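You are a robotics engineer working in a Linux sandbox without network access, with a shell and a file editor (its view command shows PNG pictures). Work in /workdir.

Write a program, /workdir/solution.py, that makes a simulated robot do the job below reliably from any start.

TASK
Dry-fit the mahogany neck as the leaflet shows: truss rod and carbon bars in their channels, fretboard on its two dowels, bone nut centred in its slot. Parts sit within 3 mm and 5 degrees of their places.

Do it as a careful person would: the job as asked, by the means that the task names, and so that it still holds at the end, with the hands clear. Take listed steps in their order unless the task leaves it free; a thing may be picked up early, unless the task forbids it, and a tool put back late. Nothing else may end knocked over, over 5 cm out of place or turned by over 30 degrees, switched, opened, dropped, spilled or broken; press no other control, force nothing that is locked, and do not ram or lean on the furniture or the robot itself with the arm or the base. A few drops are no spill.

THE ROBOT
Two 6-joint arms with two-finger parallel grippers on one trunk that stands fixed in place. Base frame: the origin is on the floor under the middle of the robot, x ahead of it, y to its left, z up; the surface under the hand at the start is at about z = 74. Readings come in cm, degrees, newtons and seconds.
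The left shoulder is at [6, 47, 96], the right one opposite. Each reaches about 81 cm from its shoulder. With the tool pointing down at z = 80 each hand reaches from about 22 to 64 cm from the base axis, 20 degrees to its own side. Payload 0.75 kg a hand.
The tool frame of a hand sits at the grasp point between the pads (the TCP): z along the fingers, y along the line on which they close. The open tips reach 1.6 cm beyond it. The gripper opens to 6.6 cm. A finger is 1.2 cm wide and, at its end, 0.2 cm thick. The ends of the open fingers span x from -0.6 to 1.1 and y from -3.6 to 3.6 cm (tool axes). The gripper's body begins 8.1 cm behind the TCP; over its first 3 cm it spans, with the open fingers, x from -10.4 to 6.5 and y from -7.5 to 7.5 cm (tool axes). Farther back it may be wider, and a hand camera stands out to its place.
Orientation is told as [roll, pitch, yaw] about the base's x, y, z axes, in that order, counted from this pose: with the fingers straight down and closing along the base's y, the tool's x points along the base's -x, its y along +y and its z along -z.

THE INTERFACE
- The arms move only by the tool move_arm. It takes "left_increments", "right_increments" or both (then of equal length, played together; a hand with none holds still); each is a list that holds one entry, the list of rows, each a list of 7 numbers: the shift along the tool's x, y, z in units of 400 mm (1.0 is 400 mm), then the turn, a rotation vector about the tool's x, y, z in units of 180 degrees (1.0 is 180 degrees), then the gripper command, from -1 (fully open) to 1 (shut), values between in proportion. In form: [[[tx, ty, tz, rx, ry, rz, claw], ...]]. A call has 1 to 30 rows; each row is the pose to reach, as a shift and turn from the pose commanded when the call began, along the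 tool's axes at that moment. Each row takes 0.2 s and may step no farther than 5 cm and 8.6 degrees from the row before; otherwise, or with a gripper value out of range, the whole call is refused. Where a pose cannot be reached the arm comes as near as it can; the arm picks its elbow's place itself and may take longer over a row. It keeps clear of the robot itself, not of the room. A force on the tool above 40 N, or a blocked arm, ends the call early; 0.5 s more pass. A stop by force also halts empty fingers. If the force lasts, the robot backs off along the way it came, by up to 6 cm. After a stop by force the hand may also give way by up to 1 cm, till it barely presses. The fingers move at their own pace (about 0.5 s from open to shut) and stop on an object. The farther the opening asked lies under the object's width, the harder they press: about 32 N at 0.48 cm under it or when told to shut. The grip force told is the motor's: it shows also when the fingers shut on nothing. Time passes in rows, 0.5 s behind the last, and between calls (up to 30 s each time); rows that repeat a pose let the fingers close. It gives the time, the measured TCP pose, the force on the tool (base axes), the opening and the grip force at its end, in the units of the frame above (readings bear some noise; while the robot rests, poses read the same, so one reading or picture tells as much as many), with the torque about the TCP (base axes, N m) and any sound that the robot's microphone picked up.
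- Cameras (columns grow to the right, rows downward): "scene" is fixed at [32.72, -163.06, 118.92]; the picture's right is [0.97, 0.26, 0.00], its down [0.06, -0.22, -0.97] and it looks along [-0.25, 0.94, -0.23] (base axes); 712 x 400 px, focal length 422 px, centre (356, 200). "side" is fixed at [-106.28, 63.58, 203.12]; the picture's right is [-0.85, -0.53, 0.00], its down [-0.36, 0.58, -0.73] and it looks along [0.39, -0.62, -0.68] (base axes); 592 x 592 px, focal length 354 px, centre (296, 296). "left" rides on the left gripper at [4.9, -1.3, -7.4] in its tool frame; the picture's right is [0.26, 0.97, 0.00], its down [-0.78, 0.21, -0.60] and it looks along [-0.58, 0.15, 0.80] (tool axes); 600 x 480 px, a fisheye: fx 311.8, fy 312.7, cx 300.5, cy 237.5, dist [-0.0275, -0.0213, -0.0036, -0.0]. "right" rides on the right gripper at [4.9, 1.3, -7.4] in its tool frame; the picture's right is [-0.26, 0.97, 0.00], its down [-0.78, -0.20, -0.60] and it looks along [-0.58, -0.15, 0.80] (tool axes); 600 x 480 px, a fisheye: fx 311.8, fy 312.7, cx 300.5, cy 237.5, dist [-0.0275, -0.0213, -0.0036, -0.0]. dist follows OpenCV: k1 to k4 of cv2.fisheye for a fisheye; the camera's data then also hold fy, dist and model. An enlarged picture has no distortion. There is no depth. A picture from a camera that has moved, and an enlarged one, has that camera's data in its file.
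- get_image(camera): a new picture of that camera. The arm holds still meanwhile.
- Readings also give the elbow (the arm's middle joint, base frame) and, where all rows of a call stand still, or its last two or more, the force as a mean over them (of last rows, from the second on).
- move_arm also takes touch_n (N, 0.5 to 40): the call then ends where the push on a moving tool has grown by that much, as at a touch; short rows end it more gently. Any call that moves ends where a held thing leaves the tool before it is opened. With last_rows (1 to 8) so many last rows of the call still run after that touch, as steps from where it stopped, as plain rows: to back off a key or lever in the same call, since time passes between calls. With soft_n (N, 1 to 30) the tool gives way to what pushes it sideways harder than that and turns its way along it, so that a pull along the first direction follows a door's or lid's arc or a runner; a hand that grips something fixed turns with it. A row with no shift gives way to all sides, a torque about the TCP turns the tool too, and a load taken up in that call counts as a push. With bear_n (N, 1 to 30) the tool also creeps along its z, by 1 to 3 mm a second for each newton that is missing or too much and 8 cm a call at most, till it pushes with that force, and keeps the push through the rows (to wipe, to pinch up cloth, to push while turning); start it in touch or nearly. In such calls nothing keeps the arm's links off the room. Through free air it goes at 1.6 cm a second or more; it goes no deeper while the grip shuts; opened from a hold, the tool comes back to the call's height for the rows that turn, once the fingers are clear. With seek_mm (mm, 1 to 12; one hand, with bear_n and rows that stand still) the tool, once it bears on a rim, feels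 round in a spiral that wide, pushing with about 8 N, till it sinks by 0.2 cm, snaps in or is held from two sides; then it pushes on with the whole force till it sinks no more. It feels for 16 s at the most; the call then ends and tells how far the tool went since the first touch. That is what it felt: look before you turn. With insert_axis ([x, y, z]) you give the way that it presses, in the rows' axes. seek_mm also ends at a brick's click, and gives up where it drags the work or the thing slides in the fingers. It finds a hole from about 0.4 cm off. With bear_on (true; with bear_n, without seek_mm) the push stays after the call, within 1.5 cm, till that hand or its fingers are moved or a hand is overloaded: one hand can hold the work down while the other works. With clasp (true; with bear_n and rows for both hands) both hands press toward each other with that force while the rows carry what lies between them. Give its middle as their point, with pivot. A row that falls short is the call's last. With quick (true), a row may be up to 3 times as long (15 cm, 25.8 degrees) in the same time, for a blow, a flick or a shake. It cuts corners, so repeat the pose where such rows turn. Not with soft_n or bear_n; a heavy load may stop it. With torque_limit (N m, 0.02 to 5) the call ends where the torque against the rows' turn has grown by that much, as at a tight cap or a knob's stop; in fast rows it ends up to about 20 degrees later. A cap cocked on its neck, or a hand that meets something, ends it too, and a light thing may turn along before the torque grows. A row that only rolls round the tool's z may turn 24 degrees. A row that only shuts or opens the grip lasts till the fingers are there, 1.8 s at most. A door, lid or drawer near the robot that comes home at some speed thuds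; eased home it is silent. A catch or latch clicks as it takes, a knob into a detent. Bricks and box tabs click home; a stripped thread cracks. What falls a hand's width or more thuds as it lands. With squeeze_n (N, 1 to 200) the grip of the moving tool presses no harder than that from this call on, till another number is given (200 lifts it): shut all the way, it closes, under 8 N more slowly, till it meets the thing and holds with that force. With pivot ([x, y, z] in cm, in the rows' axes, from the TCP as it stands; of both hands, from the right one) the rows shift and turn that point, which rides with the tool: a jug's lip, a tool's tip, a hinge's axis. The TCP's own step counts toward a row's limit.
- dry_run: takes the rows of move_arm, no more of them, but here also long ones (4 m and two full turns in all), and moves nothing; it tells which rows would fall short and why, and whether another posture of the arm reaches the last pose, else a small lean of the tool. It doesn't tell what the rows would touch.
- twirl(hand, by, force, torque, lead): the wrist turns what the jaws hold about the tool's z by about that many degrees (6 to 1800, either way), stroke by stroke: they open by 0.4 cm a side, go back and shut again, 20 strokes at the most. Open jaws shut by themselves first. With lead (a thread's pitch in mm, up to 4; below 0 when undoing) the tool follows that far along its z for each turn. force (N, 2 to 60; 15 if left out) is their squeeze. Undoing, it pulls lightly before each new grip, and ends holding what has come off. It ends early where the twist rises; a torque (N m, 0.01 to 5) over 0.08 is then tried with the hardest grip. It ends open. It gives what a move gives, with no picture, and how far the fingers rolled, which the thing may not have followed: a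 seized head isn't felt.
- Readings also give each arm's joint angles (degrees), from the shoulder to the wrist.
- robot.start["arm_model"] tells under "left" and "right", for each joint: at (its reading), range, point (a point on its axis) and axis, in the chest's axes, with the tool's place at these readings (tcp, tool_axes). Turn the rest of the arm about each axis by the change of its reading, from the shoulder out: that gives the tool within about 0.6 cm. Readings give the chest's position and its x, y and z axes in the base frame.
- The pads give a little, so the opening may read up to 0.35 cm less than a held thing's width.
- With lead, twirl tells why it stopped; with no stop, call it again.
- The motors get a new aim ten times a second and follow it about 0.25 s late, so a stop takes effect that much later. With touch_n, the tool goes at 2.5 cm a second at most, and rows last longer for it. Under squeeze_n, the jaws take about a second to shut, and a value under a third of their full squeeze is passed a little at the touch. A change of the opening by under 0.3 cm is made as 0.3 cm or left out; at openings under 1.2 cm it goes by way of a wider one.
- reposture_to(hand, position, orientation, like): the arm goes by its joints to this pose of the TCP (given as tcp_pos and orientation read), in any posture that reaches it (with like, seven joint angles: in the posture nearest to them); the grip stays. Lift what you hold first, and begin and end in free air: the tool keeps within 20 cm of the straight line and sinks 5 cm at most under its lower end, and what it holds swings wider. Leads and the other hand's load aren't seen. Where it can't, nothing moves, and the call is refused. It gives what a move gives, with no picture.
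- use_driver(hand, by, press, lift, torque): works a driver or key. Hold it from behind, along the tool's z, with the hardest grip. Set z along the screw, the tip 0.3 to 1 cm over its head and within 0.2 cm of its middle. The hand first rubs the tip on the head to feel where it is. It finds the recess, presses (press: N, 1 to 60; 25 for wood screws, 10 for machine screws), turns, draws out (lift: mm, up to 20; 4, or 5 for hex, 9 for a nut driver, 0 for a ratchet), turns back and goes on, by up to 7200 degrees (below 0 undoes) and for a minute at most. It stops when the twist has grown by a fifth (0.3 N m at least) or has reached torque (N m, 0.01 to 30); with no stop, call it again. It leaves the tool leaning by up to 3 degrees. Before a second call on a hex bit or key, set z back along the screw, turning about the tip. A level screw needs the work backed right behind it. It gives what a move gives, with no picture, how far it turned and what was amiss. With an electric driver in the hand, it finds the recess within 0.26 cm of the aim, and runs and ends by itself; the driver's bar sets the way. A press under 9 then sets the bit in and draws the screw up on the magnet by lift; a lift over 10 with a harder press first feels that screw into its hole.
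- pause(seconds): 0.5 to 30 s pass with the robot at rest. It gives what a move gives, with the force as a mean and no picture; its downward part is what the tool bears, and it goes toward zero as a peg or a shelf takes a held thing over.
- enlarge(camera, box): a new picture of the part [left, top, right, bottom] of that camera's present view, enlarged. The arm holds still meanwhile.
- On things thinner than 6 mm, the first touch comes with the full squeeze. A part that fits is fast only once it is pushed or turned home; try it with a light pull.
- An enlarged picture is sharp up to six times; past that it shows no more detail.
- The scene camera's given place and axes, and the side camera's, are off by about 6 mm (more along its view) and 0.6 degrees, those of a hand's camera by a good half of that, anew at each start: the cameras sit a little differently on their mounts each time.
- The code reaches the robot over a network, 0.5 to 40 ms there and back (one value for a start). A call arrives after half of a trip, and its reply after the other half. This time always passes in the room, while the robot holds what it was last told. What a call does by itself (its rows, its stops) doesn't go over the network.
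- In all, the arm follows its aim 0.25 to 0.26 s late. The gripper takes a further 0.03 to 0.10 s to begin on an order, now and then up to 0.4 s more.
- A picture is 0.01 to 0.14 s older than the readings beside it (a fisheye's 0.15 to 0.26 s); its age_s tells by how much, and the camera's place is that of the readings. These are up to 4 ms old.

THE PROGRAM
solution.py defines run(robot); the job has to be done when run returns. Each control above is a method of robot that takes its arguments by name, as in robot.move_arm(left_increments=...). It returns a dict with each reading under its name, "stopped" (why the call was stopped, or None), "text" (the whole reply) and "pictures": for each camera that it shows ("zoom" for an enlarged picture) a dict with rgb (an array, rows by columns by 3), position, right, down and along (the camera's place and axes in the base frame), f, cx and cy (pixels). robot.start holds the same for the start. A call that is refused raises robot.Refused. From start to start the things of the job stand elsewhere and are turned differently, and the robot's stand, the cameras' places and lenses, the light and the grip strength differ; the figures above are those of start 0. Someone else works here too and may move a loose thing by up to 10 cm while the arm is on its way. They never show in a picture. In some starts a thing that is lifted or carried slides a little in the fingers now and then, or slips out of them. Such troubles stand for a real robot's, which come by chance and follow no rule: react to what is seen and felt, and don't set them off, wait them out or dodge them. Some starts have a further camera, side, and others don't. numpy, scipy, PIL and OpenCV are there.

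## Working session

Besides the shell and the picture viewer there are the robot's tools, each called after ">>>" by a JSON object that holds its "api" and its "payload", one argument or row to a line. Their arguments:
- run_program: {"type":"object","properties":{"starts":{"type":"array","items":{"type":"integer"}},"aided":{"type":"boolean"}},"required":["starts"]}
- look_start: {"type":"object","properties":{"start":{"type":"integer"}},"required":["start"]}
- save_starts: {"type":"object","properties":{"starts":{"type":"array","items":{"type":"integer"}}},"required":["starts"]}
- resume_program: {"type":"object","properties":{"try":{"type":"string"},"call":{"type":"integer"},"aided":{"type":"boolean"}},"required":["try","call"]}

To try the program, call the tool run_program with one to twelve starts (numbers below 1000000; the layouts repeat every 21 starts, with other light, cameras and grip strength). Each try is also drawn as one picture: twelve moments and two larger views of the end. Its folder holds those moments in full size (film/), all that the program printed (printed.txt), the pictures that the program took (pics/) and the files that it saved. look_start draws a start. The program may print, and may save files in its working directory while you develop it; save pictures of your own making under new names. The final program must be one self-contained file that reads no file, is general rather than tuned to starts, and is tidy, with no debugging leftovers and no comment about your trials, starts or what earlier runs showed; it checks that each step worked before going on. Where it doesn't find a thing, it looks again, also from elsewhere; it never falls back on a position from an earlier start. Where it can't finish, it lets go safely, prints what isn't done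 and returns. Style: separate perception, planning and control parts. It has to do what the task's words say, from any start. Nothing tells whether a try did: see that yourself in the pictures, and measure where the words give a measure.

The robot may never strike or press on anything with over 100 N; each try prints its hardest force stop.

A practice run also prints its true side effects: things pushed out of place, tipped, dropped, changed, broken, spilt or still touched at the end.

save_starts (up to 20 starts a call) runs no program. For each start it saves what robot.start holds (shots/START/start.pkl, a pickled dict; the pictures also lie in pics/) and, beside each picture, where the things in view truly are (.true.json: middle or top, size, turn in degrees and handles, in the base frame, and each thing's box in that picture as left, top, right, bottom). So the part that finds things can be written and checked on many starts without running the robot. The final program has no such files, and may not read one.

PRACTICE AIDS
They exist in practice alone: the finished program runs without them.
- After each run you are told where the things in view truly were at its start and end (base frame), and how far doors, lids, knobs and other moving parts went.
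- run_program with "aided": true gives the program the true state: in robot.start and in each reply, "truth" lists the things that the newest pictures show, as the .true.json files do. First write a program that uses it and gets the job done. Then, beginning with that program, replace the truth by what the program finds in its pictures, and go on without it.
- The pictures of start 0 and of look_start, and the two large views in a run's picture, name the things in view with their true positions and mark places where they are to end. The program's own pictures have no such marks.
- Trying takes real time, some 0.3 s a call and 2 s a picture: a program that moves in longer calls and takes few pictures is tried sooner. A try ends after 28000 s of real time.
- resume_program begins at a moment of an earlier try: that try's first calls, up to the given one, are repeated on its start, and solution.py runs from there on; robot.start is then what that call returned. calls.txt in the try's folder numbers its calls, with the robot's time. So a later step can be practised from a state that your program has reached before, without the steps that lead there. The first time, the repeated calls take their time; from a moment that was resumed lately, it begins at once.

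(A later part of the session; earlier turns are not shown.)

```bash
cd /workdir; cat src/25_parts* src/50_planning*; cat hooks.py; cat sub.py; cat c.sh
```

```text
# ======================================================================================================
# The parts: where each belongs, how it can lie, and how it can be gripped
# ======================================================================================================
POINTING_DOWN = np.array([[0, 1, 0], [1, 0, 0], [0, 0, -1.0]])
GRASP = np.dtype([("tool", float, (4, 4)), ("width", float), ("cost", float)])


def signed(*values):
    return (0, *values, *np.negative(values))


def pinches(shape, headings, depth, pitches, offsets=(0,), rolls=(0,), corner=1.0, cost=0.0, lever=1.0, tipping=False):
    """Grasps from above, in the part's frame.

    The pads close along x turned by the heading. A point of the tips' edge, from their middle (corner 0)
    to their lower corner (1), lies so deep under the part's top and so far along y from its centre.
    If the part tips between rolled pads, they are centred on it as it then stands.
    """
    table = np.array(list(itertools.product(headings, pitches, rolls, offsets)), float)
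    heading, pitch, roll = table[:, :3].T * DEG
    rotation = turn(heading, Z) @ POINTING_DOWN @ turn(roll, X) @ turn(pitch, Y)
    centres, solid = table[:, 3:] * Y, shape.solids[0]
    slopes = rotation[..., 1] * (1, 1, 0) @ solid.planes[:, :3].T
    width = 2 * (-solid.heights(centres) / np.maximum(slopes, 1e-6)).min(axis=1)
    edge = TIP - np.outer(np.clip(rotation[:, 2, 0] * 4, -1, 1), X) * corner * np.ptp(TIP_X) / 2
    height = shape.size[2] / 2 - depth - width / 2 * abs(np.sin(roll)) * (not tipping)
    centres = centres - tipping * (shape.size[2] - depth) * rotation[:, 2:, 1] * rotation[..., 1] * (1, 1, 0)
    grasps = np.zeros(len(table), GRASP)
    grasps["tool"] = pose(centres + np.outer(height, Z) - dot(rotation, edge[:, None]), rotation)
    grasps["width"] = width
    grasps["cost"] = cost + pitch ** 2 + (roll / 0.14) ** 2 + (table[:, 3] / lever) ** 2
    return grasps[grasps["width"] < FULL_OPENING - 0.35]


def lying_pinches(shape, headings, depth):
    """Grasps from above for a small part that has fallen over."""
    fallen = pose(rotation=shape.stances[1][0])
    grasps = pinches(Shape(shape.solids_at(fallen), shape.edges), headings, depth, signed(15, 30, 42, 52), rolls=signed(4))
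    grasps["tool"] = inverse(fallen) @ grasps["tool"]
    return grasps


@dataclass(eq=False)
class Kind:
    """A kind of part.

    It sinks by `seat` into its goal, and gets in if its marks are within their slack. It is offered leaning by
    `lean` degrees and short of its stop by `backoff`; the stop lies `onward`, or else at the end that goes in first.
    If it has flat sides, the pads turn it flush with them, and it may go in rolled by one of its `cants`.
    It is rocked `across` its groove, or in circles if it has none. It is pushed with up to `firmness` newtons, and
    counts as seated within its tolerance. If a transfer costs more than its ease, it is better moved to another
    place first; its rough grasps are good only for that.
    """
    name: str
    shape: Shape
    goals: list
    seat: float
    marks: list
    slack: list
    grasps: np.ndarray
    symmetries: np.ndarray
    yaws: np.ndarray
    tilts: np.ndarray
    lean: float = 0.0
    backoff: float = 0.0
    onward: np.ndarray = None
    cants: tuple = (0,)
    across: tuple = (1, 0, 0)
    firmness: float = 16.0
    tolerance: float = 0.3
    ease: float = 4.0
    rough_grasps: tuple = ()

    @property
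    def long(self):
        return bool(self.shape.size.max() > 10)

    @property
    def doubt(self):
        """How far off a guess of its pose may be."""
        return spread(0.3, 1.0 if self.long else 5.0)

    @property
    def looseness(self):
        """How far off a guess of its pose in the fingers may be, in the tool's axes."""
        return spread((0.3, 0.08, 0.3), (2, 4, 2)) if self.long else spread((0.15, 0.04, 0.15), (1, 10, 1))

    @property
    def slips(self):
        """Twists in the tool frame by which it may have slid between the pads, the smallest first."""
        steps = (signed(0.7, 1.4), signed(1.5, 3, 5, 8)) if self.long else (signed(0.5), signed(12, 25, 40))
        twists = [np.array([along, 0, 0, 0, pitch * DEG, yaw * DEG])
                  for along, pitch, yaw in itertools.product(*steps, signed(2, 4) if self is BOARD_KIND else (0,))]
        return sorted(twists, key=lambda twist: abs(twist[0]) + abs(twist[3:]).sum() * self.shape.size.max() / 2)[1:]


def part_kinds():
    """The parts in the leaflet's order."""
    pitches, alone, slight = signed(10, 20, 30, 38, 45, 50), pose()[None], np.arange(-4, 4.1, 0.5)
    rod = Kind("truss rod", ROD, [pose((0, ROD_CHANNEL_END - 21.4, NECK_TOP - 0.45))], 0.9,
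               [(0, -18.4, -0.45), (0, 21.4, -0.45)], [(0.025, 0.08, 0.08), (0.1, 0.1, 0.25)],
               pinches(ROD, (0, 180), 0.48, pitches, signed(1, 2, 3), signed(4, 8), lever=2.5, tipping=True),
               alone, np.arange(360), slight, lean=2.5, backoff=0.4, onward=Y, cants=signed(4, 8), tolerance=0.25)
    bar = Kind("carbon bar", BAR, [pose((x, np.mean(BAR_CHANNEL_Y), NECK_TOP - 0.3)) for x in (BAR_CHANNEL_X, -BAR_CHANNEL_X)],
               0.6, [(0, -18, -0.3), (0, 18, -0.3)], [(0.025, 0.08, 0.08), (0.1, 0.1, 0.25)],
               pinches(BAR, (0, 180), 0.34, pitches, signed(2, 4, 6, 8, 10), signed(4, 8), lever=8, tipping=True),
               alone, np.arange(-90, 90), slight, lean=2.5, backoff=0.3, cants=signed(4, 8))
    rolled = pose(rotation=np.concatenate([turn(np.arange(0, 360, 10) * DEG, Z) @ end for end in (UPRIGHT, UPSIDE_DOWN)]))
    dowel = Kind("dowel", DOWEL, [pose((*hole, NECK_TOP - 0.3)) for hole in DOWEL_HOLES], 1.2,
                 [(0, 0, -0.9), (0, 0, 0.9)], [(0.03, 0.03, 0.12), (0.07, 0.07, 0.12)],
                 np.concatenate([pinches(DOWEL, [0], 0.6, signed(10, 20, 30, 38, 45, 50, 55), corner=0.5),
                                 pinches(DOWEL, [0], 0.35, (-50, -45, -40, 40, 45, 50), corner=-0.4, cost=1.5)]),
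                 rolled, np.arange(0, 180, 20), np.zeros(1), across=(0, 0, 0), firmness=32,
                 rough_grasps=[lying_pinches(DOWEL, [0], 0.46)])
    board = Kind("fretboard", BOARD, [pose((0, BOARD_Y, NECK_TOP + 0.3))], 0.6,
                 [*((x, y - BOARD_Y, -0.3) for x, y in DOWEL_HOLES), (-2.5, 0, -0.3)],
                 [(0.03, 0.03, 0.08), (0.08, 0.08, 0.25), (0.2, 0.2, 0.15)],
                 pinches(BOARD, (0, 180), 0.5, pitches, signed(1, 2, 3), signed(3, 5), lever=2.5),
                 alone, np.arange(360), np.zeros(1), lean=1.3, across=(0, 0, 0), ease=2.5,
                 rough_grasps=[pinches(BOARD, (0, 180), min(1.3, 1.7 - 6 * np.sin(roll * DEG)), signed(10, 20, 30),
                                       signed(4, 7, 10, 17) if roll < 9 else signed(3, 6, 9), (roll, -roll), lever=12)
                               for roll in (1, 4, 6, 8, 10, 11.5, 13)])
    turned = pose(rotation=np.array([UPRIGHT, HALF_TURN, UPSIDE_DOWN, HALF_TURN @ UPSIDE_DOWN]))
    nut = Kind("nut", NUT, [pose((0, np.mean(NUT_SLOT), NECK_TOP + 0.3), turn(np.pi / 2, Z))], 0.3,
               [(0, -2.15, -0.6), (0, 2.15, -0.6), (0, 0, 0.6)], [(0.08, 0.035, 0.08)] * 2 + [(0.15, 0.06, 0.1)],
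               np.concatenate([pinches(NUT, [0], 0.32, (*pitches, 54, -54), signed(0.8, 1.5), signed(4, 8, 12), lever=2, tipping=True),
                               pinches(NUT, [90], 0.35, pitches, corner=0.6, cost=1.5),
                               pinches(NUT, [90], 0.4, (-50, -45, -40, 40, 45, 50), corner=-0.62, cost=4)]),
               turned, np.arange(0, 180, 5), np.arange(-40, 41, 5), backoff=0.2, onward=-Y, cants=signed(4, 8, 12),
               across=(0, 1, 0), firmness=4, tolerance=0.2, rough_grasps=[lying_pinches(NUT, (0, 90), 0.38)])
    return rod, bar, dowel, board, nut


KINDS = ROD_KIND, BAR_KIND, DOWEL_KIND, BOARD_KIND, NUT_KIND = part_kinds()


@dataclass(eq=False)
class Part:
    """One part, with its pose as far as known, and its goal once it is seated.

    While it is held: its pose in the tool frame, its width between the pads, and where it was taken from.
    Its trials count how often it was found in its seat after a setback. It is to be gripped higher than usual by its lift.
    """
    kind: Kind
    place: np.ndarray = None
    goal: np.ndarray = None
    hold: np.ndarray = None
    width: float = None
    home: np.ndarray = None
    trials: int = 0
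    lift: float = 0.0

    @property
    def shape(self):
        return self.kind.shape

    @property
    def fallen(self):
        return not self.kind.long and abs(self.place[2, 2]) < 0.5

    @property
    def overhang(self):
        """How far its far end may droop while it is held off its middle."""
        return 0.15 * max(0.0, abs(point(inverse(self.hold), TIP) @ self.shape.axis) - 3) * (self.kind is BOARD_KIND)

    def nearest(self, goal):
        """Of the poses that are equivalent to a goal, the one that is most like its own."""
        goals = goal @ self.kind.symmetries
        return goals[norm(twist_between(self.place, goals, origin(goal))[:, 3:]).argmin()]

    def engages(self, goal):
        """Tells whether it is partly in its seat, and so should be pressed rather than taken out.

        A dowel is never taken out again: when it sticks, the neck comes up with it.
        """
        offsets = carry(self.place, self.kind.marks) - carry(goal, self.kind.marks)
        sunk = offsets[:, 2].min() < self.kind.seat - 0.12 and abs(offsets[:, :2]).max() < 0.45
        return sunk and (self.trials == 0 or self.kind is DOWEL_KIND)
# ======================================================================================================
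# Planning: postures, clearances, routes, viewpoints and grasps
# ======================================================================================================
FINGER_POINTS = np.vstack([FINGER[0].wires(0.3), FINGER[1].wires(1.2)])
PALM_POINTS = np.vstack([solid.wires(2.0) for solid in (*PALM, LENS_HOUSING)])


def strain(q):
    """How awkward postures are: about 0 if easy, infinite if out of range or near a singularity."""
    q = q / DEG
    margins = np.stack([100 - abs(q[..., 0]), 68.2 - q[..., 1], q[..., 1] + 40, q[..., 2] - 24, 155 - q[..., 2],
                        120 - abs(q[..., 3]), q[..., 4] - 16, 118 - q[..., 4], 165 - abs(q[..., 5])], axis=-1)
    return np.where(margins.min(axis=-1) > 0, np.exp(-np.maximum(margins, 0) / 6).sum(axis=-1), np.inf)


def gripper_solids(tool, opening):
    return [solid.at(tool) for solid in (*finger_solids(opening), *PALM, LENS_HOUSING)]


def finger_points(opening):
    return np.vstack([carry(place, FINGER_POINTS) for place in finger_places(opening)])


def arm_balls(linkage, q):
    """Balls that enclose an arm: centres in the base frame, and radii."""
    tool, joints, _ = linkage.chain(q)
    links = [joints[..., a, :] * (1 - t) + joints[..., a + 1, :] * t for a in (1, 2) for t in (0.25, 0.5, 0.75, 1)]
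    hand = carry(tool, [(0, 0, -15), (0, 4.5, -9.5), (0, -4.5, -9.5), (-7.5, 0, -12), (4, 0, -9), (0, 0, -3)])
    return np.concatenate([np.stack(links, axis=-2), hand], axis=-2), np.r_[[4.5] * 8, 5, 4.5, 4.5, 4, 3.5, 5.5]


def arm_gap(hand, q, other, other_q):
    (mine, radii), (theirs, _) = arm_balls(hand.linkage, q), arm_balls(other.linkage, other_q)
    return (norm(mine[..., None, :] - theirs) - radii[:, None] - radii).min(axis=(-1, -2))


def home_posture(hand):
    return hand.linkage.inverse(pose((26, 0.85 * hand.linkage.shoulder[1], 100), turn(np.pi, Y)))


def joint_steps(start, end):
    count = int(np.ceil(np.max(abs(end - start) / (np.array([3, 3, 4, 6, 6, 7]) * DEG)))) + 1
    return np.linspace(start, end, count + 1)[1:]


def plan_route(hand, goal, solids, other):
    """Joint readings that lead up, across and down to a tool pose, as low as is safe; None if there are none."""
    start, joints = hand.tool, hand.calibration.joints
    body = np.vstack([finger_points(hand.opening)[::3], PALM_POINTS])
    if hand.held:
        wires = carry(hand.held.hold, hand.held.shape.wires[::3])
        body = np.vstack([body, wires, wires - hand.held.overhang * start[2, :3]])
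    slight = norm(twist_between(start, goal, origin(start))[3:]) < 50 * DEG
    for height in (0, 5.5, 7, 9, 12, 16):
        top, over = (shifted(end, Z * max(0, height - carry(end, body)[:, 2].min())) for end in (start, goal))
        if slight:
            across = joints(between(top, over, 3, 6 * DEG))
        else:
            across = joint_steps(joints(top), joints(over))
        if not np.isfinite(strain(across)).all():
            across = joint_steps(joints(top), joints(over))
        if clearance(carry(hand.calibration.tool(across), body), [BENCH, *solids]) < 1.8:
            continue
        path = np.vstack([joints(between(start, top, 1.2, DEG)), across, joints(between(over, goal, 1.2, DEG))])
        gaps = arm_gap(hand, path, other, other.q)
        if np.isfinite(strain(path[len(path) // 2:])).all() and gaps.min() > min(3.0, gaps[0] - 0.5):
            return path
    return None


def sight_information(camera, shape, place, screens):
    """What a sharp picture of this camera would tell about a shape's pose, leaving aside its apparent size."""
    eye, edges = origin(camera), placed(shape.edges[shape.edges["spacing"] > 0.03 * min(shape.size.max(), 20)], place)
    facing = dot(edges["faces"], (edges["point"] - eye)[:, None]) < 0
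    edges = edges[(facing[:, 0] != facing[:, 1]) & (unit(edges["point"] - eye) @ camera[:3, 2] > 0.75)]
    for solid in screens:
        edges = edges[~solid.hides(eye, edges["point"], -0.05)]
    sight = edges["point"] - eye
    across = np.cross(unit(sight), edges["tangent"])
    slopes = np.column_stack([across, np.cross(edges["point"] - origin(place), across), np.sign(dot(across, edges["inward"]))])
    slopes /= np.hypot(0.08, 0.004 * norm(sight))[:, None]
    full = slopes.T @ slopes
    return full[:6, :6] - np.outer(full[6, :6], full[6, :6]) / (full[6, 6] + shape.fuzz ** -2)


def viewpoints(hand, spot, solids, other, other_postures):
    """Safe tool poses that show a spot clear of the fingers: (eye, tool pose, effort) for each eye."""
    sights = np.array([turn(around * DEG, Z) @ turn(-up * DEG, Y) @ X
                       for up in (28, 40, 54, 70, 84) for around in range(0, 360, 24 if up < 60 else 60)])
    eyes = np.vstack([spot + distance * sights for distance in (20, 27, 36, 47)])
    ahead = unit(spot - eyes)
    level = unit(np.cross(ahead, Z))
    upright = np.stack([np.cross(level, ahead), level, ahead], axis=-1)
    rotations = upright[:, None] @ turn(np.arange(8) * np.pi / 4, Z) @ turn(14 * DEG, Y)
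    tools = pose(eyes[:, None] - rotations @ origin(hand.mount), rotations)
    q = hand.calibration.joints(tools, rounds=0)
    effort = 2 * strain(q) + 0.15 * norm(q - hand.q) + 0.3 * abs(q[..., 3])
    landmarks = carry(inverse(tools), [(0, y, NECK_TOP) for y in (-31, -26, -18, -8, 2, 10, 15, 22, 29)])
    shown = unit(landmarks - origin(hand.mount)) @ hand.mount[:3, 2] > 0.72
< truncated lines 278-377 >
...0])
                total += cheapest[0]
                chosen.append(cheapest[1])
            if total < best.cost:
                best = Transfer(total, hand, grasp, *chosen)
    return best if best.hand else Transfer()


def release_height(tool, width, solids, most):
    """How far above its pose at the goal the tool has to stop, so that the fingers touch nothing."""
    heights = np.arange(0, most + 0.3, 0.03)
    return next((height for height in heights if finger_room(shifted(tool, height * Z), width, solids) > 0.03), np.inf)


def fingertip_poses(spots, headings):
    """Tool poses with the tips' lower corner at one of the spots, and the pads closing along x turned by a heading."""
    leans = np.array([turn(heading * DEG, Z) @ POINTING_DOWN @ turn(pitch * DEG, Y)
                      for heading in headings for pitch in signed(15, 22, 30, 40, 48, 54)])
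    corners = TIP - np.outer(np.sign(np.round(leans[:, 2, 0], 3)), X) * np.ptp(TIP_X) / 2
    return np.concatenate([pose(spot - dot(leans, corners[:, None]), leans) for spot in spots])


def plan_touch(hands, tools, opening, solids, room, onward):
    """The hand and the one of the tool poses that suit each other best, with room to go onward by a shift."""
    costs = np.array([strain(hand.calibration.joints(tools, rounds=1)) for hand in hands]) + 8 * (1 + tools[:, 2, 2])
    for hand, index in zip(*np.unravel_index(np.argsort(costs, axis=None)[:np.isfinite(costs).sum()], costs.shape)):
        ends = shifted(tools[index], np.outer((0, 1), onward))
        fingers, palms = carry(ends, finger_points(opening)), carry(ends, PALM_POINTS).reshape(-1, 3)
        if min(clearance(fingers[0], solids), clearance(fingers[1], NECK.solids)) > room:
            if clearance(palms, [BENCH, *solids]) > 1:
                return hands[hand], tools[index]
    raise Trouble("no hand can reach there")


def free_travel(tool, opening, way, solids):
    """How far the fingers can go along a way before they meet one of the solids."""
    fingers = carry(tool, finger_points(opening))
    return next((step for step in np.arange(0, 2, 0.05) if clearance(fingers + step * way, solids) < 0), 0.0)


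class Swing:
    """Turns about the far cross bar of the fretboard's rest, which take the near one toward a shoulder."""

    def __init__(self, rest, shoulder):
        self.way, self.along = (axis * np.sign(axis @ (shoulder - origin(rest))) for axis in rest[:3, :2].T)
        self.pivot, self.end = (origin(rest) + side * BOARD_SPAN * self.along for side in (-1, 1))

    def __call__(self, place, distance):
        return twisted(place, np.r_[0 * Z, np.cross(self.along, self.way) * distance / (2 * BOARD_SPAN)], self.pivot)

    def room(self, points, most, solids):
        """How far the near cross bar can go before one of the points comes close to a solid."""
        clear = (clearance(carry(self(pose(), distance), points), solids) > 0.2 for distance in np.arange(0.1, most, 0.1))
        return 0.1 * len(list(itertools.takewhile(bool, clear)))


def fetching_cost(hands, kind, start, solids):
    """How hard it is to bring a part to its goal, at once or by way of a relay."""
    goal = kind.goals[0]
    direct = plan_transfer(hands, kind, start, goal, solids, kind.seat, kind.ease).cost
    return min(direct, plan_transfer(hands, kind, start, shifted(goal, 6 * Z), solids, 0).cost + 1)


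def resting_places(part, rod_rest, solids, attitude=UPRIGHT):
    """Free places near the robot where a part can be put down, the likeliest first."""
    shape, places = part.shape, []
    height = -(shape.corners @ attitude[2]).min()
    if not part.kind.long:
        spots = sorted(itertools.product(range(-20, -7, 3), range(-28, 29, 4)), key=lambda spot: abs(spot[1] - 12))
        places = [pose((*spot, height), turn(yaw * DEG, Z) @ attitude) for spot in spots for yaw in (90, 45, 135, 0)]
    elif rod_rest is not None:
        rotation = UPRIGHT if rod_rest[1, 1] > 0 else HALF_TURN
        places = [rod_rest @ pose((x, y, ROD_REST.size[2] + height), rotation) for y in signed(4) for x in signed(2.5, 1.3)]
    points, least = np.vstack([shape.wires * (share, 1, 1) for share in (0.2, 0.6, 1)]), 0.1 if part.kind.long else 2.5
    free = (place for place in places if clearance(carry(shifted(place, 0.15 * Z), points), solids) > least)
    return list(itertools.islice(free, 40))


def flush_hold(hold, shape):
    """A part's pose in the tool frame once the pads have tipped it flush with them."""
    normal, foot = hold[:3, abs(hold[1, :3]).argmax()], point(hold, -Z * shape.size[2] / 2)
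    return twisted(hold, np.r_[0 * Z, np.cross(normal, Y) * np.sign(normal[1])], foot)


def entry_pose(hand, goal, marks, onward):
    """Where the held part is offered to its goal: canted no more than the arm needs."""
    part = hand.held
    kind, lead = part.kind, point(goal, marks[0])
    along, cants = unit(lead - point(goal, marks[1])), np.array(kind.cants) * DEG
    shift, lean = kind.seat * Z - kind.backoff * onward, np.cross(Z, along) * kind.lean * DEG
    entries = np.array([twisted(goal, np.r_[shift, lean + cant * along], lead) for cant in cants])
    return entries[(strain(hand.calibration.joints(entries @ inverse(part.hold))) + (cants / 0.14) ** 2).argmin()]


def easiest_pose(hand, place, solids):
    """Of the held part's equivalent poses at a place, the one that suits the hand best; None if none does."""
    part = hand.held
    places = place @ part.kind.symmetries
    tools = places @ inverse(part.hold)
    costs = strain(hand.calibration.joints(tools)) + [crowding(tool, part.width, solids, -0.3) for tool in tools]
    return places[costs.argmin()] if np.isfinite(costs.min()) else None


def wiggle(across, depth, radius=0.3):
    """Shifts that rock a part down in a way that dies out: to and fro across a groove, or else in circles."""
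    shares = np.arange(1, 25) / 24
    sway = (turn(6 * np.pi * shares, Z) @ X) * (across if any(across) else 1)
    return radius * sway * np.minimum(1, np.minimum(6 * shares, 3 * (1 - shares)))[:, None] - np.outer(shares, depth * Z)


def feeling(across, attempt):
    """Where to offer a long part beside its seat, and the shifts that then take it in: down, with a wiggle or with a rub."""
    down = np.outer(np.arange(1, 5) * 0.1, -Z)
    if not any(across):
        return 0 * Z, np.vstack([down[:3], down[2] + wiggle(across, 0.35, 0.3 + 0.06 * (attempt % 3))])
    if attempt % 3 == 0:
        return 0 * Z, np.outer(np.arange(1, 8) * 0.1, -Z)
    across, shares = np.array(across, float), np.arange(1, 13) / 12
    over = down[-1] + np.outer(shares, 0.8 * across - 0.3 * Z)
    return -0.15 * across, np.vstack([down, over, over[-1] - np.outer(shares[2::3], 0.55 * across + 0.1 * Z)])


def scatter(across, attempt):
    """Where to offer a small part beside its seat: at first right on it, then a little off in ever new directions."""
    return 0.07 * min(1, attempt / 2) * (turn(2.4 * attempt, Z) @ Y) * (across if any(across) else 1)
import sys,pickle,time,os,traceback
sys.stdout=open('out.txt','w',buffering=1)
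np.set_printoptions(precision=2,suppress=True,linewidth=200)
cv2.setNumThreads(1)
try:
    import ctypes
        for _n in('scipy_openblas_set_num_threads64_','scipy_openblas_set_num_threads','openblas_set_num_threads'):
            if hasattr(ctypes.CDLL(_l),_n):getattr(ctypes.CDLL(_l),_n)(1)
except Exception as _e:print(_e)
T0=time.time();os.makedirs('dbg',exist_ok=True);NOTE=[0]
def _l(v,n=2):return '['+' '.join('%g'%(round(x,n)+0) for x in np.ravel(v))+']'
def _tw(t):return _l(t[:3])+_l(t[3:]/DEG,1)
def _pp(p):return '(%.2f %.2f %.2f) y%.1f p%.1f r%.1f'%(*origin(p),np.arctan2(-p[0,1],p[1,1])/DEG,np.arcsin(p[2,1].clip(-1,1))/DEG,np.arcsin(-p[2,0].clip(-1,1))/DEG) if p is not None else 'None'
def _vd(v):return vars(v)|dict(screens=[(s.corners,s.planes) for s in v.screens],fingers=[f.corners for f in v.fingers])
def _say(*a):
    if LAND[0]:print();LAND[0]=0
    print(f'[{NOTE[0]:3d} c{CALLS[0]} {time.time()-T0:.0f}s]',*a)
def _note(self,kind,*a):
    if kind=='land':
        k,m=a
        if k==0:print('      land',end='')
        print(' %.0f'%(abs(m[:,:2]).max()*100)+'/%.0f'%(m[np.abs(m[:,2]).argmax(),2]*100),end='');LAND[0]=1;return
    if kind=='sank':print('   sank %.0fN%s'%(a[0],_l(a[1])),end='');LAND[0]=1;return
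    if kind=='state':
        pickle.dump(dict(hands=[{k:v for k,v in vars(h).items() if k not in('robot','partner','linkage','calibration','held')}|dict(cal={k:v for k,v in vars(h.calibration).items() if k!='linkage'}) for h in self.hands],parts=[(p.place,p.goal) for p in self.parts],leaflet=self.leaflet.corners,stands=[self.stands.get(s) for s in(BLOCK,ROD_REST,BOARD_REST)],surveys=self.surveys),open(f'dbg/state_{CALLS[0]}.pkl','wb'));return
    if kind=='noway':
        h,G=a;_say('NOWAY',h.side,'q',(h.q/DEG).round(),'other',(h.partner.q/DEG).round(),[(h.calibration.joints(g)/DEG).round().tolist() for g in G[:2]],origin(G[0]) if G else '');return
    if LAND[0]:print();LAND[0]=0
    NOTE[0]+=1
    if kind in('look','first'):
        hand,views,fit=a[:3];t=tw(twist_between(np.eye(4),fit.place,origin(hand.tool)))
        _say(f'  {kind} {hand.side} n{len(views)} sup {fit.support:.2f}/{fit.count} x {fit.cross_support:.2f}/{fit.cross_count} d',t,np.round(a[3:],2),'eye',views[0].eye.round(0))
    elif kind in('measure','inspect'):
        hand,views,fit,p=a;k=p if kind=='inspect' else p.kind
        d=_tw(twist_between(p.place,fit.place,origin(p.place))) if kind=='measure' else ''
        _say(f'{kind} {k.name} sup {fit.support:.2f}/{fit.count} x {fit.cross_support:.2f}/{fit.cross_count}',_pp(fit.place),'d',d,'w %.2f'%hand.opening,_true(k,fit.place))
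        pickle.dump(dict(views=[_vd(v) for v in views],place=fit.place,kind=k.name,guess=getattr(p,'place',None)),open(f'dbg/{NOTE[0]:03d}.pkl','wb'))
    elif kind=='side':
        V,g=a;o=[]
        for ys in (np.arange(-17,-8.,.5),np.arange(17,8.,-.5)):o+=['%.1f/%.1f'%(black_share(V,carry(g,[(0,y,.3) for y in ys]))[0],black_share(V,carry(g,[(x,y,.5) for y in ys for x in(-.18,.18)]))[1])]
        _say('OFFSETS side',*o,_true(BAR_KIND,g));pickle.dump(dict(views=[_vd(v) for v in V],place=g,kind=BAR_KIND.name,guess=None),open(f'dbg/{NOTE[0]:03d}.pkl','wb'))
    elif kind=='mount':_say('mount',_tw(a[0]),a[1:])
    elif kind=='found':_say('found',a[0].kind.name,_pp(a[0].place))
    elif kind=='candidate':_say('  cand',a[0].name,'%.2f q%.2f/%d'%(a[1],a[2].quality,a[2].count),_pp(a[2].place))
    elif kind=='plan':
        p,t=a
        if not t.hand:return _say('plan',p.kind.name,'NONE')
        g=t.grasp['tool'];J=t.hand.calibration.joints
        _say('plan',p.kind.name,t.hand.side,'cost %.1f'%t.cost,'tip',_l(point(g,TIP)),'z',_l(g[:3,2]),'y',_l(g[:3,1]),'q',_l(J(t.start@g)/DEG,0),_l(J(t.goal@g)/DEG,0),'to',_pp(t.goal).split(' p')[0])
    elif kind=='gripped':_say('gripped %.2f %.0fN'%(a[0].opening,a[0].squeeze))
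    elif kind=='sunk':
        h,p,g,stop=a;_say('sunk stop %.2f'%stop,'by readings',(carry(h.tool@p.hold,p.kind.marks)-carry(g,p.kind.marks)).round(2).tolist())
    elif kind=='offsets':
        p,o=a;_say('OFFSETS' if p.hold is not None else 'hover',*map(_l,o))
    elif kind=='halt':_say('HALT',a[0].side,(a[1]['stopped'] or '')[11:95],a[1][a[0].side+'_ft_force'],[k for k in a[1] if 'reach' in k],'tip',_l(point(a[0].tool,TIP)))
    else:_say(kind,*a)
LAND=[0];CALLS=[0]
Workshop.note=_note;Hand.note=_note;Fitter.PATIENCE=3
class _Robot:
    def __init__(s,r):s._r=r;s.start=r.start;s.Refused=r.Refused
    def __getattr__(s,n):
        CALLS[0]+=1;f=getattr(s._r,n)
        def g(**k):
            r=f(**k);t=r.get('truth')
            if t and r.get('pictures'):_truth(t)
            return r
        return g
TR={};NECK0=[]
def _truth(t):
    t=t['things'] if isinstance(t,dict) else t
    for nm in('truss rod','carbon bar','black dowel','dotted fretboard','top nut','mahogany neck'):
        L=[e for e in t if e['name'].endswith(nm)]
        if L:TR[nm]=(CALLS[0],L)
    if not NECK0 and 'mahogany neck' in TR:NECK0.append(TR['mahogany neck'][1][0])
def _true(k,place):
    L=[v for n,v in TR.items() if n.endswith(k.name)]
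    if not L or 'mahogany neck' not in TR:return ''
    n=TR['mahogany neck'][1][0];c=np.array(n['centre']);R=turn(-(n['yaw']+90)*DEG,Z)
    P=[(R@(e['centre']-c)+(0,0,c[2]-74),e) for e in L[0][1]];p,e=min(P,key=lambda x:norm(x[0]-origin(place)))
    m=c-NECK0[0]['centre']
    return 'T%s y%d t%d'%(_l(p,1),e['yaw']-n['yaw'],e['tilt'])+(' old' if CALLS[0]-L[0][0]>3 else '')+(' NECK%s %d'%(_l(m,1),n['yaw']-NECK0[0]['yaw']) if abs(m).max()>.15 or n['yaw']!=NECK0[0]['yaw'] else '')
_run=run
_init=Workshop.__init__;_stock0=Workshop.take_stock
def _resume(path):
    "dev: continue from a pickled state (file runs/RUN/dbg/state_CALL.pkl)"
    S=pickle.load(open(path,'rb'));CALLS[0]=int(path.split('_')[-1][:-4])
    def init(self,robot):
        robot.start=pickle.load(open(os.path.dirname(path)+'/start.pkl','rb'));_init(self,robot)
        for h,d in zip(self.hands,S['hands']):vars(h.calibration).update(d.pop('cal'));vars(h).update(d)
        for p,(a,b) in zip(self.parts,S['parts']):p.place,p.goal=a,b
        self.leaflet=Solid(S['leaflet']);self.stands={s:p for s,p in zip((BLOCK,ROD_REST,BOARD_REST),S['stands']) if p is not None};self.surveys=S['surveys']
    def stock(self):Workshop.take_stock=_stock0
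    Workshop.__init__=init;Workshop.take_stock=stock
def run(robot):
    robot=_Robot(robot)
    if robot.start.get('truth'):_truth(robot.start['truth'])
    if 'arm_model' not in robot.start or CALLS[0] or os.path.exists('/workdir/resume.txt'):_resume(open('/workdir/resume.txt').read().strip())
    else:pickle.dump(robot.start,open('dbg/start.pkl','wb'))
    try:_run(robot)
    except Exception:print();print(traceback.format_exc())
    _say('END')
_survey0=Workshop.survey
def _survey(self):
    V=_survey0(self)
    pickle.dump(dict(views=[_vd(v) for v in V],mounting=[h.calibration.mounting() for h in self.hands],parts=[(p.place,p.goal) for p in self.parts]),open(f'dbg/survey{self.surveys}.pkl','wb'))
    return V
Workshop.survey=_survey
import glob
def F(k):return glob.glob(f'/workdir/src/{k}*')[0] if k[0].isdigit() else '/workdir/'+k
def sub(k,a,b,n=1):
    f=F(k);s=open(f).read();assert a in s,(f,a);open(f,'w').write(s.replace(a,b,n))
def cut(k,a,b,new):
    "replace from marker a up to (not including) marker b; b=None -> end"
    f=F(k);s=open(f).read();i=s.index(a);j=len(s) if b is None else s.index(b,i+1);open(f,'w').write(s[:i]+new+s[j:])
def add(k,new):open(F(k),'a').write(new)
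#!/bin/bash
# c.sh run start pattern : compact log lines
grep -E "$3" runs/$1_start$2/out.txt | sed -E 's/^\[ *([0-9]+) (c[0-9]+) [0-9]+s\]/\1 \2/; s/sup ([^/]*)[^(]*/\1 /; s/^ +land[^s]*//; s/ +sank//g; s/([[ (-])0\./\1./g; s/measure /m /; s/ d \[.*\] w/ w/' | cut -c1-${4:-160}
```

```bash
cd /workdir; sed -n 96,200p src/50_planning.py; grep -n "NECK\b\|BARE_NECK" src/20_models.py | head -20
```

```text
    q = hand.calibration.joints(tools, rounds=0)
    effort = 2 * strain(q) + 0.15 * norm(q - hand.q) + 0.3 * abs(q[..., 3])
    landmarks = carry(inverse(tools), [(0, y, NECK_TOP) for y in (-31, -26, -18, -8, 2, 10, 15, 22, 29)])
    shown = unit(landmarks - origin(hand.mount)) @ hand.mount[:3, 2] > 0.72
    for finger in finger_solids(FULL_OPENING):
        shown &= ~finger.hides(origin(hand.mount), landmarks, 0.2)
    effort += 0.25 * (~shown).sum(axis=-1)
    for other_q in other_postures:
        effort[arm_gap(hand, q, other, other_q) < 6] = np.inf
    body, found = np.vstack([finger_points(FULL_OPENING)[::12], PALM_POINTS[::3]]), []
    for eye, choices, efforts in zip(eyes, tools, effort):
        tool = choices[efforts.argmin()]
        points = carry(tool, body)
        if efforts.min() < 5 and points[:, 2].min() > 9 and clearance(points, solids) > 2.9:
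            found.append((eye, tool, efforts.min()))
    return found


def best_viewpoints(observer, worker, shape, place, marks, slack, solids):
    """Two rankings of tool poses, whose best together best make up for what the worker's camera cannot tell.

    The observer turns to the first of the marks, and all of them are to be found within their slack.
    """
    marks = carry(place, marks)
    screens = [solid for solid in solids if solid.distance(marks).min() < 10] + gripper_solids(worker.tool, worker.opening)
    known = 0.5 * sight_information(worker.tool @ worker.mount, shape, place, screens) + np.diag(spread(0.3, 4) ** -2)
    options = viewpoints(observer, marks[0], solids, worker, [worker.q])
    if not options:
        return []
    eyes, tools, efforts = map(np.array, zip(*options))
    gains = np.array([sight_information(tool @ observer.mount, shape, place, screens) for tool in tools])
    slopes = point_slopes(marks - origin(place)) / np.ravel(slack)[:, None]
    errors = np.einsum("ij,abji->ab", slopes.T @ slopes, np.linalg.inv(known + gains + gains[:, None]))
    efforts += norm(eyes - marks[0]) / 15
    costs = 4 * np.log(errors) + efforts + efforts[:, None] + 1.5 * dot(*np.broadcast_arrays(
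        unit(eyes - marks[0]), unit(eyes - marks[0])[:, None])) ** 2
    pair = sorted(np.unravel_index(costs.argmin(), costs.shape), key=lambda i: -norm(origin(tools[i] - observer.tool)))
    return [tools[np.argsort(costs[partner])[:5]] for partner in pair]


def open_width(width):
    return min(FULL_OPENING, width + 1.0)


def roomy_width(tool, width, solids):
    """An opening that keeps the fingers as far from a part as from what is around it."""
    wider = (min(FULL_OPENING, width + 2 * gap) for gap in (1.4, 1.1, 0.8))
    return next((opening for opening in wider if clearance(carry(tool, finger_points(opening)), solids) > (opening - width) / 3),
                open_width(width))


def way_out(tool):
    """The steepest way up along which the pads keep their distance from what lies between them."""
    return unit(Z - tool[2, 1] * tool[:3, 1])


def finger_room(tool, width, solids):
    """The fingers' least distance from the solids between gripping and letting go."""
    return clearance(carry(tool, np.vstack([finger_points(width), finger_points(open_width(width))])), [BENCH, *solids])


def crowding(tool, width, solids, least):
    """A cost for gripping or letting go at a pose; infinite if the hand has no room there."""
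    room, above = finger_room(tool, width, solids), shifted(tool, 2.4 * way_out(tool))
    if room < least or finger_room(above, width, solids) < 0.7 or clearance(carry(tool, PALM_POINTS), [BENCH, *solids]) < 1:
        return np.inf
    return 0.1 / (max(room, 0) + 0.1)


@dataclass
class Transfer:
    """A way to bring a part elsewhere: the hand, the grasp, and the part's equivalent poses that go with it."""
    cost: float = np.inf
    hand: object = None
    grasp: np.ndarray = None
    start: np.ndarray = None
    goal: np.ndarray = None


def plan_transfer(hands, kind, start, goal, solids, seat, limit=25.0):
    """The cheapest grasp that both takes a part from its start and sinks it far enough into its goal."""
    best, raised = Transfer(limit), max(seat - (0.1 if kind.long else 0.18), 0.05) * Z
    grasps = kind.grasps if seat else np.concatenate([kind.grasps, *kind.rough_grasps])
    for hand in hands:
        ends = []
        for place, lift in ((start, 0 * Z), (goal, raised)):
            places = place @ kind.symmetries
            tools = shifted(places @ grasps["tool"][:, None], lift)
            costs = np.full(tools.shape[:2], np.inf)
            steep = tools[..., 2, 2] < -0.52
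            costs[steep] = strain(hand.calibration.joints(tools[steep], rounds=1)) + (1 + tools[steep][:, 2, 2])
            ends.append((places, tools, costs))
        bounds = grasps["cost"] + ends[0][2].min(axis=1) + ends[1][2].min(axis=1)
        for index in np.argsort(bounds)[:250]:
            if bounds[index] >= best.cost:
                break
            grasp, chosen = grasps[index], []
            total = grasp["cost"]
            for (places, tools, costs), least in zip(ends, (0.06, 0.02)):
                cheapest = np.inf, None
                for variant in np.argsort(costs[index]):
                    if total + costs[index, variant] < best.cost and costs[index, variant] < cheapest[0]:
                        cost = costs[index, variant] + crowding(tools[index, variant], grasp["width"], solids, least)
                        cheapest = min(cheapest, (cost, places[variant]), key=lambda entry: entry[0])
                total += cheapest[0]
213:NECK, ROD, BOARD, DOWEL, BLOCK = neck_shape(), rod_shape(), board_shape(), dowel_shape(), block_shape()
216:BARE_NECK = Shape(NECK.solids, NECK.edges[(NECK.edges["point"][:, 2] > CLAMP_TOP) | (abs(NECK.edges["tangent"] @ Y) > 0.7)],
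217:                  fuzz=NECK.fuzz)
```

```bash
cd /workdir; sed -n 1,30p src/20_models.py; grep -n "def neck_shape" -A32 src/20_models.py; sed -n 205,266p src/20_models.py
```

```text
# ======================================================================================================
# Models: the shapes of the neck, the parts and the gripper, and the edges that a camera can see on them
# ======================================================================================================
# A contrast holds weights on log red, green and blue; the weighted sum is higher on an edge's inner side.
LIGHT = np.array([0.55, 0.4, 0.05])
DARK = -LIGHT
SOOT = np.array([-1.0, 0.0, 0.8])
BLUE = np.array([-0.6, 0.0, 0.6])
PALE = np.array([-1.0, 0.0, 1.1])
ANY = np.zeros(3)
BLACK, AZURE, WHITE, BROWN = range(4)
EDGE = np.dtype([("point", float, 3), ("tangent", float, 3), ("inward", float, 3), ("contrast", float, 3),
                 ("faces", float, (2, 3)), ("spacing", float)])


def edge_samples(points, tangent, inward, contrast, faces, spacing):
    samples = np.zeros(len(points), EDGE)
    for name, value in zip(EDGE.names, (points, tangent, inward, contrast, faces, spacing)):
        samples[name] = value
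    return samples


def line(start, end, inward, contrast, faces=(Z, -Z)):
    """Samples of a straight edge, each with the spacing at which it is needed.

    The edge shows where just one of its two faces looks at the camera; by default it always does.
    """
    start, way = np.array(start, float), np.subtract(end, start)
    count = 2 ** int(np.ceil(np.log2(max(norm(way) / 0.2, 4 if norm(way) > 0.3 else 2))))
    index = np.arange(1, count)
119:def neck_shape():
120-    jig = box((-5, 5), (-34.04, 34.04), (0, JIG_TOP))
121-    solids = [jig, slab(NECK_OUTLINE, (JIG_TOP, NECK_TOP)), slab(HEAD_OUTLINE[1:], (JIG_TOP, HEAD_TOP))]
122-    solids += [box(xs, ys, (JIG_TOP, CLAMP_TOP)) for xs, ys in CLAMPS]
123-    rim = NECK_TOP - 0.02
124-    half = [line((*NECK_OUTLINE[0], rim), (*NECK_OUTLINE[1], rim), -X, LIGHT),
125-            line((0.525, HEEL, rim), (0.525, POCKET_END, rim), X, LIGHT),
126-            line((0.335, POCKET_END, rim), (0.335, ROD_CHANNEL_END, rim), X, LIGHT),
127-            line((0.525, HEEL, rim), (2.9, HEEL, rim), Y, ANY),
128-            rectangle((BAR_CHANNEL_X - 0.295, BAR_CHANNEL_X + 0.295), BAR_CHANNEL_Y, rim, DARK)]
129-    half += [line((*a, HEAD_TOP), (*b, HEAD_TOP), -X, LIGHT) for a, b in zip(HEAD_OUTLINE[1:3], HEAD_OUTLINE[2:4])]
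130-    edges = [mirrored(np.concatenate(half)), silhouette(jig, DARK),
131-             line((-0.335, ROD_CHANNEL_END, rim), (0.335, ROD_CHANNEL_END, rim), Y, LIGHT)]
132-    edges += [line((-2, y, rim), (2, y, rim), side * Y, LIGHT) for y, side in zip((*NUT_SLOT, 16.35), (-1, 1, -1))]
133-    edges += [rectangle(xs, ys, CLAMP_TOP - 0.02, LIGHT) for xs, ys in CLAMPS]
134-    edges += [ring((*hole, rim), 0.32, DARK) for hole in DOWEL_HOLES]
135-    edges += [ring((*hole, HEAD_TOP), 0.49, DARK) for hole in TUNER_HOLES]
136-    return Shape(solids, np.concatenate(edges), fuzz=0.001)
137-
138-
139-def plain_shape(solid, contrast, marks):
140-    return Shape([solid], silhouette(solid, contrast), [(UPRIGHT, marks)])
141-
142-
143-def rod_shape():
144-    """Only the blue sleeve has edges to go by: the metal ends mirror what is around them."""
145-    sleeve = (-16.75, 20.0)
146-    body, brass = stick(0.6, sleeve, 0.9, 0.1), cylinder(0.45, (-21.4, -18.4), Y)
147-    ends = [stick(0.6, ys, 0.9, 0.1) for ys in ((-18.4, sleeve[0]), (sleeve[1], 21.4))]
148-    edges = silhouette(body, BLUE)
149-    edges = [edges[abs(edges["tangent"] @ Y) > 0.9]]
150-    for y, inward in zip(sleeve, (Y, -Y)):
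151-        edges.append(line((-0.27, y, 0.45), (0.27, y, 0.45), inward, BLUE, (Z, 0 * Z)))


def nut_shape():
    body = box((-0.25, 0.25), (-2.15, 2.15), (-0.6, 0.6))
    stances = [(attitude, streak(WHITE, -2.15, 2.15, 1.2, top)) for attitude, top in ((UPRIGHT, 0.5), (turn(np.pi / 2, Y), 0.2))]
    return Shape([body], np.concatenate([silhouette(body, PALE), creases(body)]), stances, gap=6)


NECK, ROD, BOARD, DOWEL, BLOCK = neck_shape(), rod_shape(), board_shape(), dowel_shape(), block_shape()
BAR = plain_shape(stick(0.5, (-18, 18), 0.6, 0.04), SOOT, streak(BLACK, -18, 18, 0.8))
NUT = nut_shape()
BARE_NECK = Shape(NECK.solids, NECK.edges[(NECK.edges["point"][:, 2] > CLAMP_TOP) | (abs(NECK.edges["tangent"] @ Y) > 0.7)],
                  fuzz=NECK.fuzz)
BOARD_SPAN = 14.0
ROD_REST, BOARD_REST = rest_shape(5.6, (12, 14), 1.6), rest_shape(3.45, (BOARD_SPAN - 0.8, BOARD_SPAN + 0.8), 1.4)

BENCH = box((-100, 100), (-100, 100), (-5, 0))
HARDWARE_TRAY = [box((-20, 16), (-70, BENCH_Y[0]), (0, 2)), box((-20, 16), (-70, -40.5), (0, 4.5))]


def leaflet_solid(ends):
    """The standing leaflet, from the two ends of its foot."""
    along = unit(ends[1] - ends[0])
    back = np.cross(along, Z)
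    return Solid([end + side * 1.5 * along + depth * back + z * Z for end, side in zip(ends, (-1, 1))
                  for depth, z in ((-0.3, 0), (10.5, 27.5), (15, 27.5), (22, 0))])


# The robot's own deck, in the base frame.
DECK = box((-30, 16.5), (-62, 62), (75, 84.5))

# The gripper, in its tool frame. The fingers are given shut, the one on the side of +y.
TIP_X, TIP_Z, FULL_OPENING = (-0.16, 0.85), 1.6, 6.6
TIP = np.array([np.mean(TIP_X), 0, TIP_Z])
FINGER = (Solid([(x, y, z) for xs, ys, z in ((TIP_X, (0, 0.16), TIP_Z), ((-1.55, 1.7), (0.33, 2.0), -2.6))
                 for x in xs for y in ys]),
          Solid([(x, y, z) for xs, ys, z in (((-1.55, 1.7), (0.33, 2.0), -2.6), ((-2.3, 2.9), (0.5, 2.7), -4.6),
                                             ((-3.2, 2.6), (0.8, 2.9), -8.1)) for x in xs for y in ys]))
PALM = (box((-3.2, 2.6), (-7.5, 7.5), (-11, -8.1)), box((-3.8, 3.8), (-3.8, 3.8), (-21, -11)),
        box((-10.4, -3), (-2.6, 2.6), (-14.5, -9.5)))
LENS_HOUSING = box((2.6, 6.5), (-2.8, 2.8), (-10.5, -7.0))
OTHER_SIDE = pose(rotation=np.diag([1.0, -1, 1]))


def finger_places(opening):
    return pose((0, opening / 2, 0)), OTHER_SIDE @ pose((0, opening / 2, 0))


def finger_solids(opening):
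    return [solid.at(place) for place in finger_places(opening) for solid in FINGER]


def fingertip_edges(opening):
    """The outline that the hand's own camera sees of both fingertips."""
    edges = []
    for side in (-1, 1):
        back, front = (np.array([x, side * opening / 2, TIP_Z]) for x in TIP_X)
        outer = front + (0, side * 0.162, 0)
        edges += [line(back, front, side * Y, DARK), line(front, outer, -X, DARK),
                  line(outer, outer + (0.22, side * 0.553, -1.2), -side * Y - X, DARK),
                  line(back, back + (-0.495, side * 0.125, -1.5), side * Y, DARK)]
    return np.concatenate(edges)
```

```bash
cd /workdir; grep -n -B4 -A1 HALT runs/038_start90/out.txt | cut -c1-330; grep -l HALT runs/03[5-8]*/out.txt; for f in $(grep -l HALT runs/03[5-7]*/out.txt); do echo $f; grep -B2 HALT $f | cut -c1-260; grep -B14 HALT $f | grep plan | cut -c1-220; done
```

```text
76-[ 71 c255 663s]   look left n3 sup 0.76/771 x 0.94/99 d [ 0.06  0.07 -0.1  -0.08 -0.1  -0.07] [0.17] eye [-20.   6.  21.]
77-[ 72 c257 666s]   look right n2 sup 0.92/315 x 1.00/2 d [ 0.01 -0.11 -0.01 -0.01 -0.16  0.01] [0.17] eye [ 0. -9. 14.]
78-[ 73 c257 667s] measure truss rod sup 0.97/334 x 0.93/15 (-0.21 -10.69 4.22) y-0.1 p-1.4 r0.2 d [0.01 -0.03 -0.01][0.1 2.2 0.1] w 0.52 T[-0.3 -10.6 4.2] y0 t7
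79-      land 8/76 11/45
80:[ 74 c259 670s] HALT right row 4 (right hand): the held thing left the tool; the commanded pose is now the meas [-1.0, 0.3, 0.3] [] tip [-0.78 -10.62 4.84]
81-Setback: the right arm stopped: stopped in row 4 (right hand): the held thing left the tool; the commanded pose is now the measured one.
--
239-[216 c807 1548s]   look left n2 sup 0.85/705 x 1.00/57 d [-0.   -0.   -0.05  0.08  0.05 -0.05] [0.16] eye [ 9. 17. 20.]
240-[217 c809 1551s]   look right n2 sup 0.99/328 x 0.00/0 d [-0.03 -0.02  0.04 -0.01 -0.38  0.  ] [0.16] eye [  2. -10.  14.]
241-[218 c809 1551s] measure carbon bar sup 0.76/317 x 0.73/30 (1.13 -8.91 4.38) y0.4 p-1.6 r-0.3 d [-0.06 -0.02 -0.01][0.9 -0.3 0.3] w 0.38 T[1 -8.8 4.3] y1 t2
242-      land 15/-31 34/-100 34/106 35/-71 35/107 11/-18 18/-20 14/-45 11/6 30/-103 26/111 11/-17 14/-46 40/110
243:[219 c823 1583s] HALT right  [-5.5, -4.0, 2.0] ['right hand out of reach, approached as far as the arm can'] tip [1.36 -12.24 6.3]
244-Setback: the right arm stopped: right hand out of reach, approached as far as the arm can.
runs/035_start1/out.txt
runs/035_start2/out.txt
runs/035_start5/out.txt
runs/036_start10/out.txt
runs/036_start3/out.txt
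runs/037_start80/out.txt
runs/038_start101/out.txt
runs/038_start90/out.txt
runs/035_start1/out.txt
[191 c710 1667s] measure carbon bar sup 0.96/334 x 0.93/30 (1.29 -8.79 4.51) y-0.2 p-0.1 r-0.5 d [0.08 -0.04 0][2.6 -0.5 -0.3] w 0.38 T[1.2 -8.7 4.5] y0 t2
      land 105/-584 54/235 75/213 104/204 50/186 15/134 15/46 29/126
[192 c719 1688s] HALT right  [-20.4, -16.1, 7.9] ['right hand out of reach, approached as far as the arm can'] tip [1.54 -9.63 10.34]
--
[273 c1038 2276s] measure carbon bar sup 0.77/363 x 0.52/33 (0.84 -8.74 4.09) y0.1 p0.8 r-2.2 d [-0.08 -0.08 -0.04][2.4 -0.3 0.4] w 0.38 T[0.9 -8.6 4.1] y0 t1
      land 76/-222
[274 c1040 2278s] HALT right  [-16.5, -13.3, 4.4] ['right hand out of reach, approached as far as the arm can'] tip [0.51 -11.03 6.25]
runs/035_start2/out.txt
      land 4/9 41/20 6/4      land 23/20 12/-14 19/-31 19/27 10/26 13/-28 10/10 9/11 7/14 5/9 5/-4
[277 c1010 2325s] gripped 5.09 33N
[278 c1011 2327s] HALT right row 5 (right hand): the held thing left the tool; the commanded pose is now the meas [3.0, 0.9, -0.2] [] tip [10.1 -8.21 4.04]
--
      land 20/-12 13/4 8/6      land 28/29 7/10 14/-16 18/-27 3/12 7/-11 13/-22 1/-4
[309 c1147 2495s] gripped 5.23 33N
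[310 c1149 2498s] HALT right row 6 (right hand): the held thing left the tool; the commanded pose is now the meas [-2.5, -0.5, -0.1] [] tip [1.55 -8.07 6.33]
[272 c977 2281s] plan fretboard right cost 4.1 tip [0.09 0.34 0.02] z [0.26 0.67 -0.69] y [-0.95 0.31 -0.05] q [9 68 44 49 56 -87] [19 34 118 91 37 -142] to (-14.38 -5.69 1.90) y6.8
[304 c1119 2465s] plan fretboard right cost 2.7 tip [0.08 0.43 -0.08] z [0.15 0.49 -0.86] y [0.98 -0.21 0.05] q [13 67 39 29 59 110] [15 46 79 37 45 92] to (0.00 -8.54 3.40) y-0.0
runs/035_start5/out.txt
      land 5/-3 36/76 5/-19 6/-9      land 11/-11 6/11 5/-10 15/-7 14/-2 11/5 12/6 11/6
[212 c736 1774s] gripped 5.30 24N
[213 c738 1778s] HALT right row 6 (right hand): the held thing left the tool; the commanded pose is now the meas [-2.7, -0.5, 0.0] [] tip [4.21 -8.14 6.14]
[207 c706 1733s] plan fretboard right cost 7.2 tip [0.12 -1.64 -0.21] z [0.34 0.56 -0.75] y [-0.91 0.41 -0.11] q [11 68 41 41 50 -82] [21 31 121 109 25 -152] to (-12.27 -6.03 1.90) y-2.8
runs/036_start10/out.txt
[ 76 c331 759s] measure fretboard sup 0.92/2830 x 0.93/1793 (11.83 -4.28 1.71) y-1.9 p0.1 r0.3 d [-0.03 0.11 -0.01][0.1 0 -0.2] w 6.36 T[11.8 -4.3 1.7] y-2 t0
      land 5/-11 11/-2 17/-14 4/3      land 17/-12 10/-12 9/-13 8/-13 8/-14 3/-12 4/-12 18/-17 5/-10 11/-14 15/-11 7/-10 9/-13 20/-8 11/-11 14/-13 9/-13 7/-8
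[ 77 c354 780s] HALT right row 1 (right hand): the force on the tool passed its limit at 40 N (the readings are [1.9, 1.0, 1.5] [] tip [11.66 -13.71 0.82]
runs/036_start3/out.txt
[ 58 c199 579s] measure fretboard sup 0.96/2441 x 0.95/1379 (12.32 -10.56 1.72) y3.0 p-0.0 r0.2 d [-0.08 0.13 0][0 0 -0.3] w 6.59 T[12.3 -10.6 1.7] y3 t0
      land 16/6 31/-6 6/2      land 15/-23 4/-24 2/-22 9/-19 16/-19 12/-19 11/-19 14/-20 8/-19 10/-20 9/-19 10/-20 9/-20 10/-19 10/-20 12/-19 11/-19 9/-19 12/-20 11/-19 12/-20 12/-20 12/-19
[ 59 c226 603s] HALT right row 8 (right hand): the force on the tool passed its limit at 40 N (the readings are [-2.5, -1.2, 3.5] [] tip [12.28 -10.2 1.24]
--
[149 c508 1002s] measure fretboard sup 0.96/2657 x 0.97/1490 (12.33 -10.56 1.72) y3.1 p-0.0 r0.2 d [-0.02 0.02 0.07][0 -0.3 0.1] w 6.59 T[12.3 -10.6 1.7] y3 t0
      land 25/36 53/-9 8/-6      land 41/-96 34/-103 49/-101 47/-105
[150 c516 1014s] HALT right row 8 (right hand): the force on the tool passed its limit at 40 N (the readings are [0.8, 1.6, 4.4] [] tip [12.58 -10.22 1.96]
--
[195 c655 1211s] measure fretboard sup 0.96/2647 x 0.95/1470 (13.19 -10.58 1.74) y1.7 p-0.1 r0.2 d [0.01 0.03 0.1][-0.1 -0.9 0] w 6.59 T[13.2 -10.6 1.7] y2 t0
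      land 10/11 22/3 7/7      land 33/-86 28/-92 36/-93 46/-93 38/-90
[196 c664 1223s] HALT right row 8 (right hand): the force on the tool passed its limit at 40 N (the readings are [1.4, 0.4, 2.1] [] tip [13.35 -10.25 1.97]
runs/037_start80/out.txt
      land 9/-16 29/19 3/-5      land 2/-5
[194 c699 1380s] gripped 4.97 28N
[195 c700 1382s] HALT right row 5 (right hand): the held thing left the tool; the commanded pose is now the meas [2.4, 1.0, -1.0] [] tip [-14.13 -7.88 4.4]
[189 c679 1361s] plan fretboard right cost 0.3 tip [0 0 -0.2] z [0 0 -1] y [1 0 0] q [34 34 99 -5 45 126] [26 54 56 -5 67 115] to (0.00 -8.54 3.40) y-0.0
```

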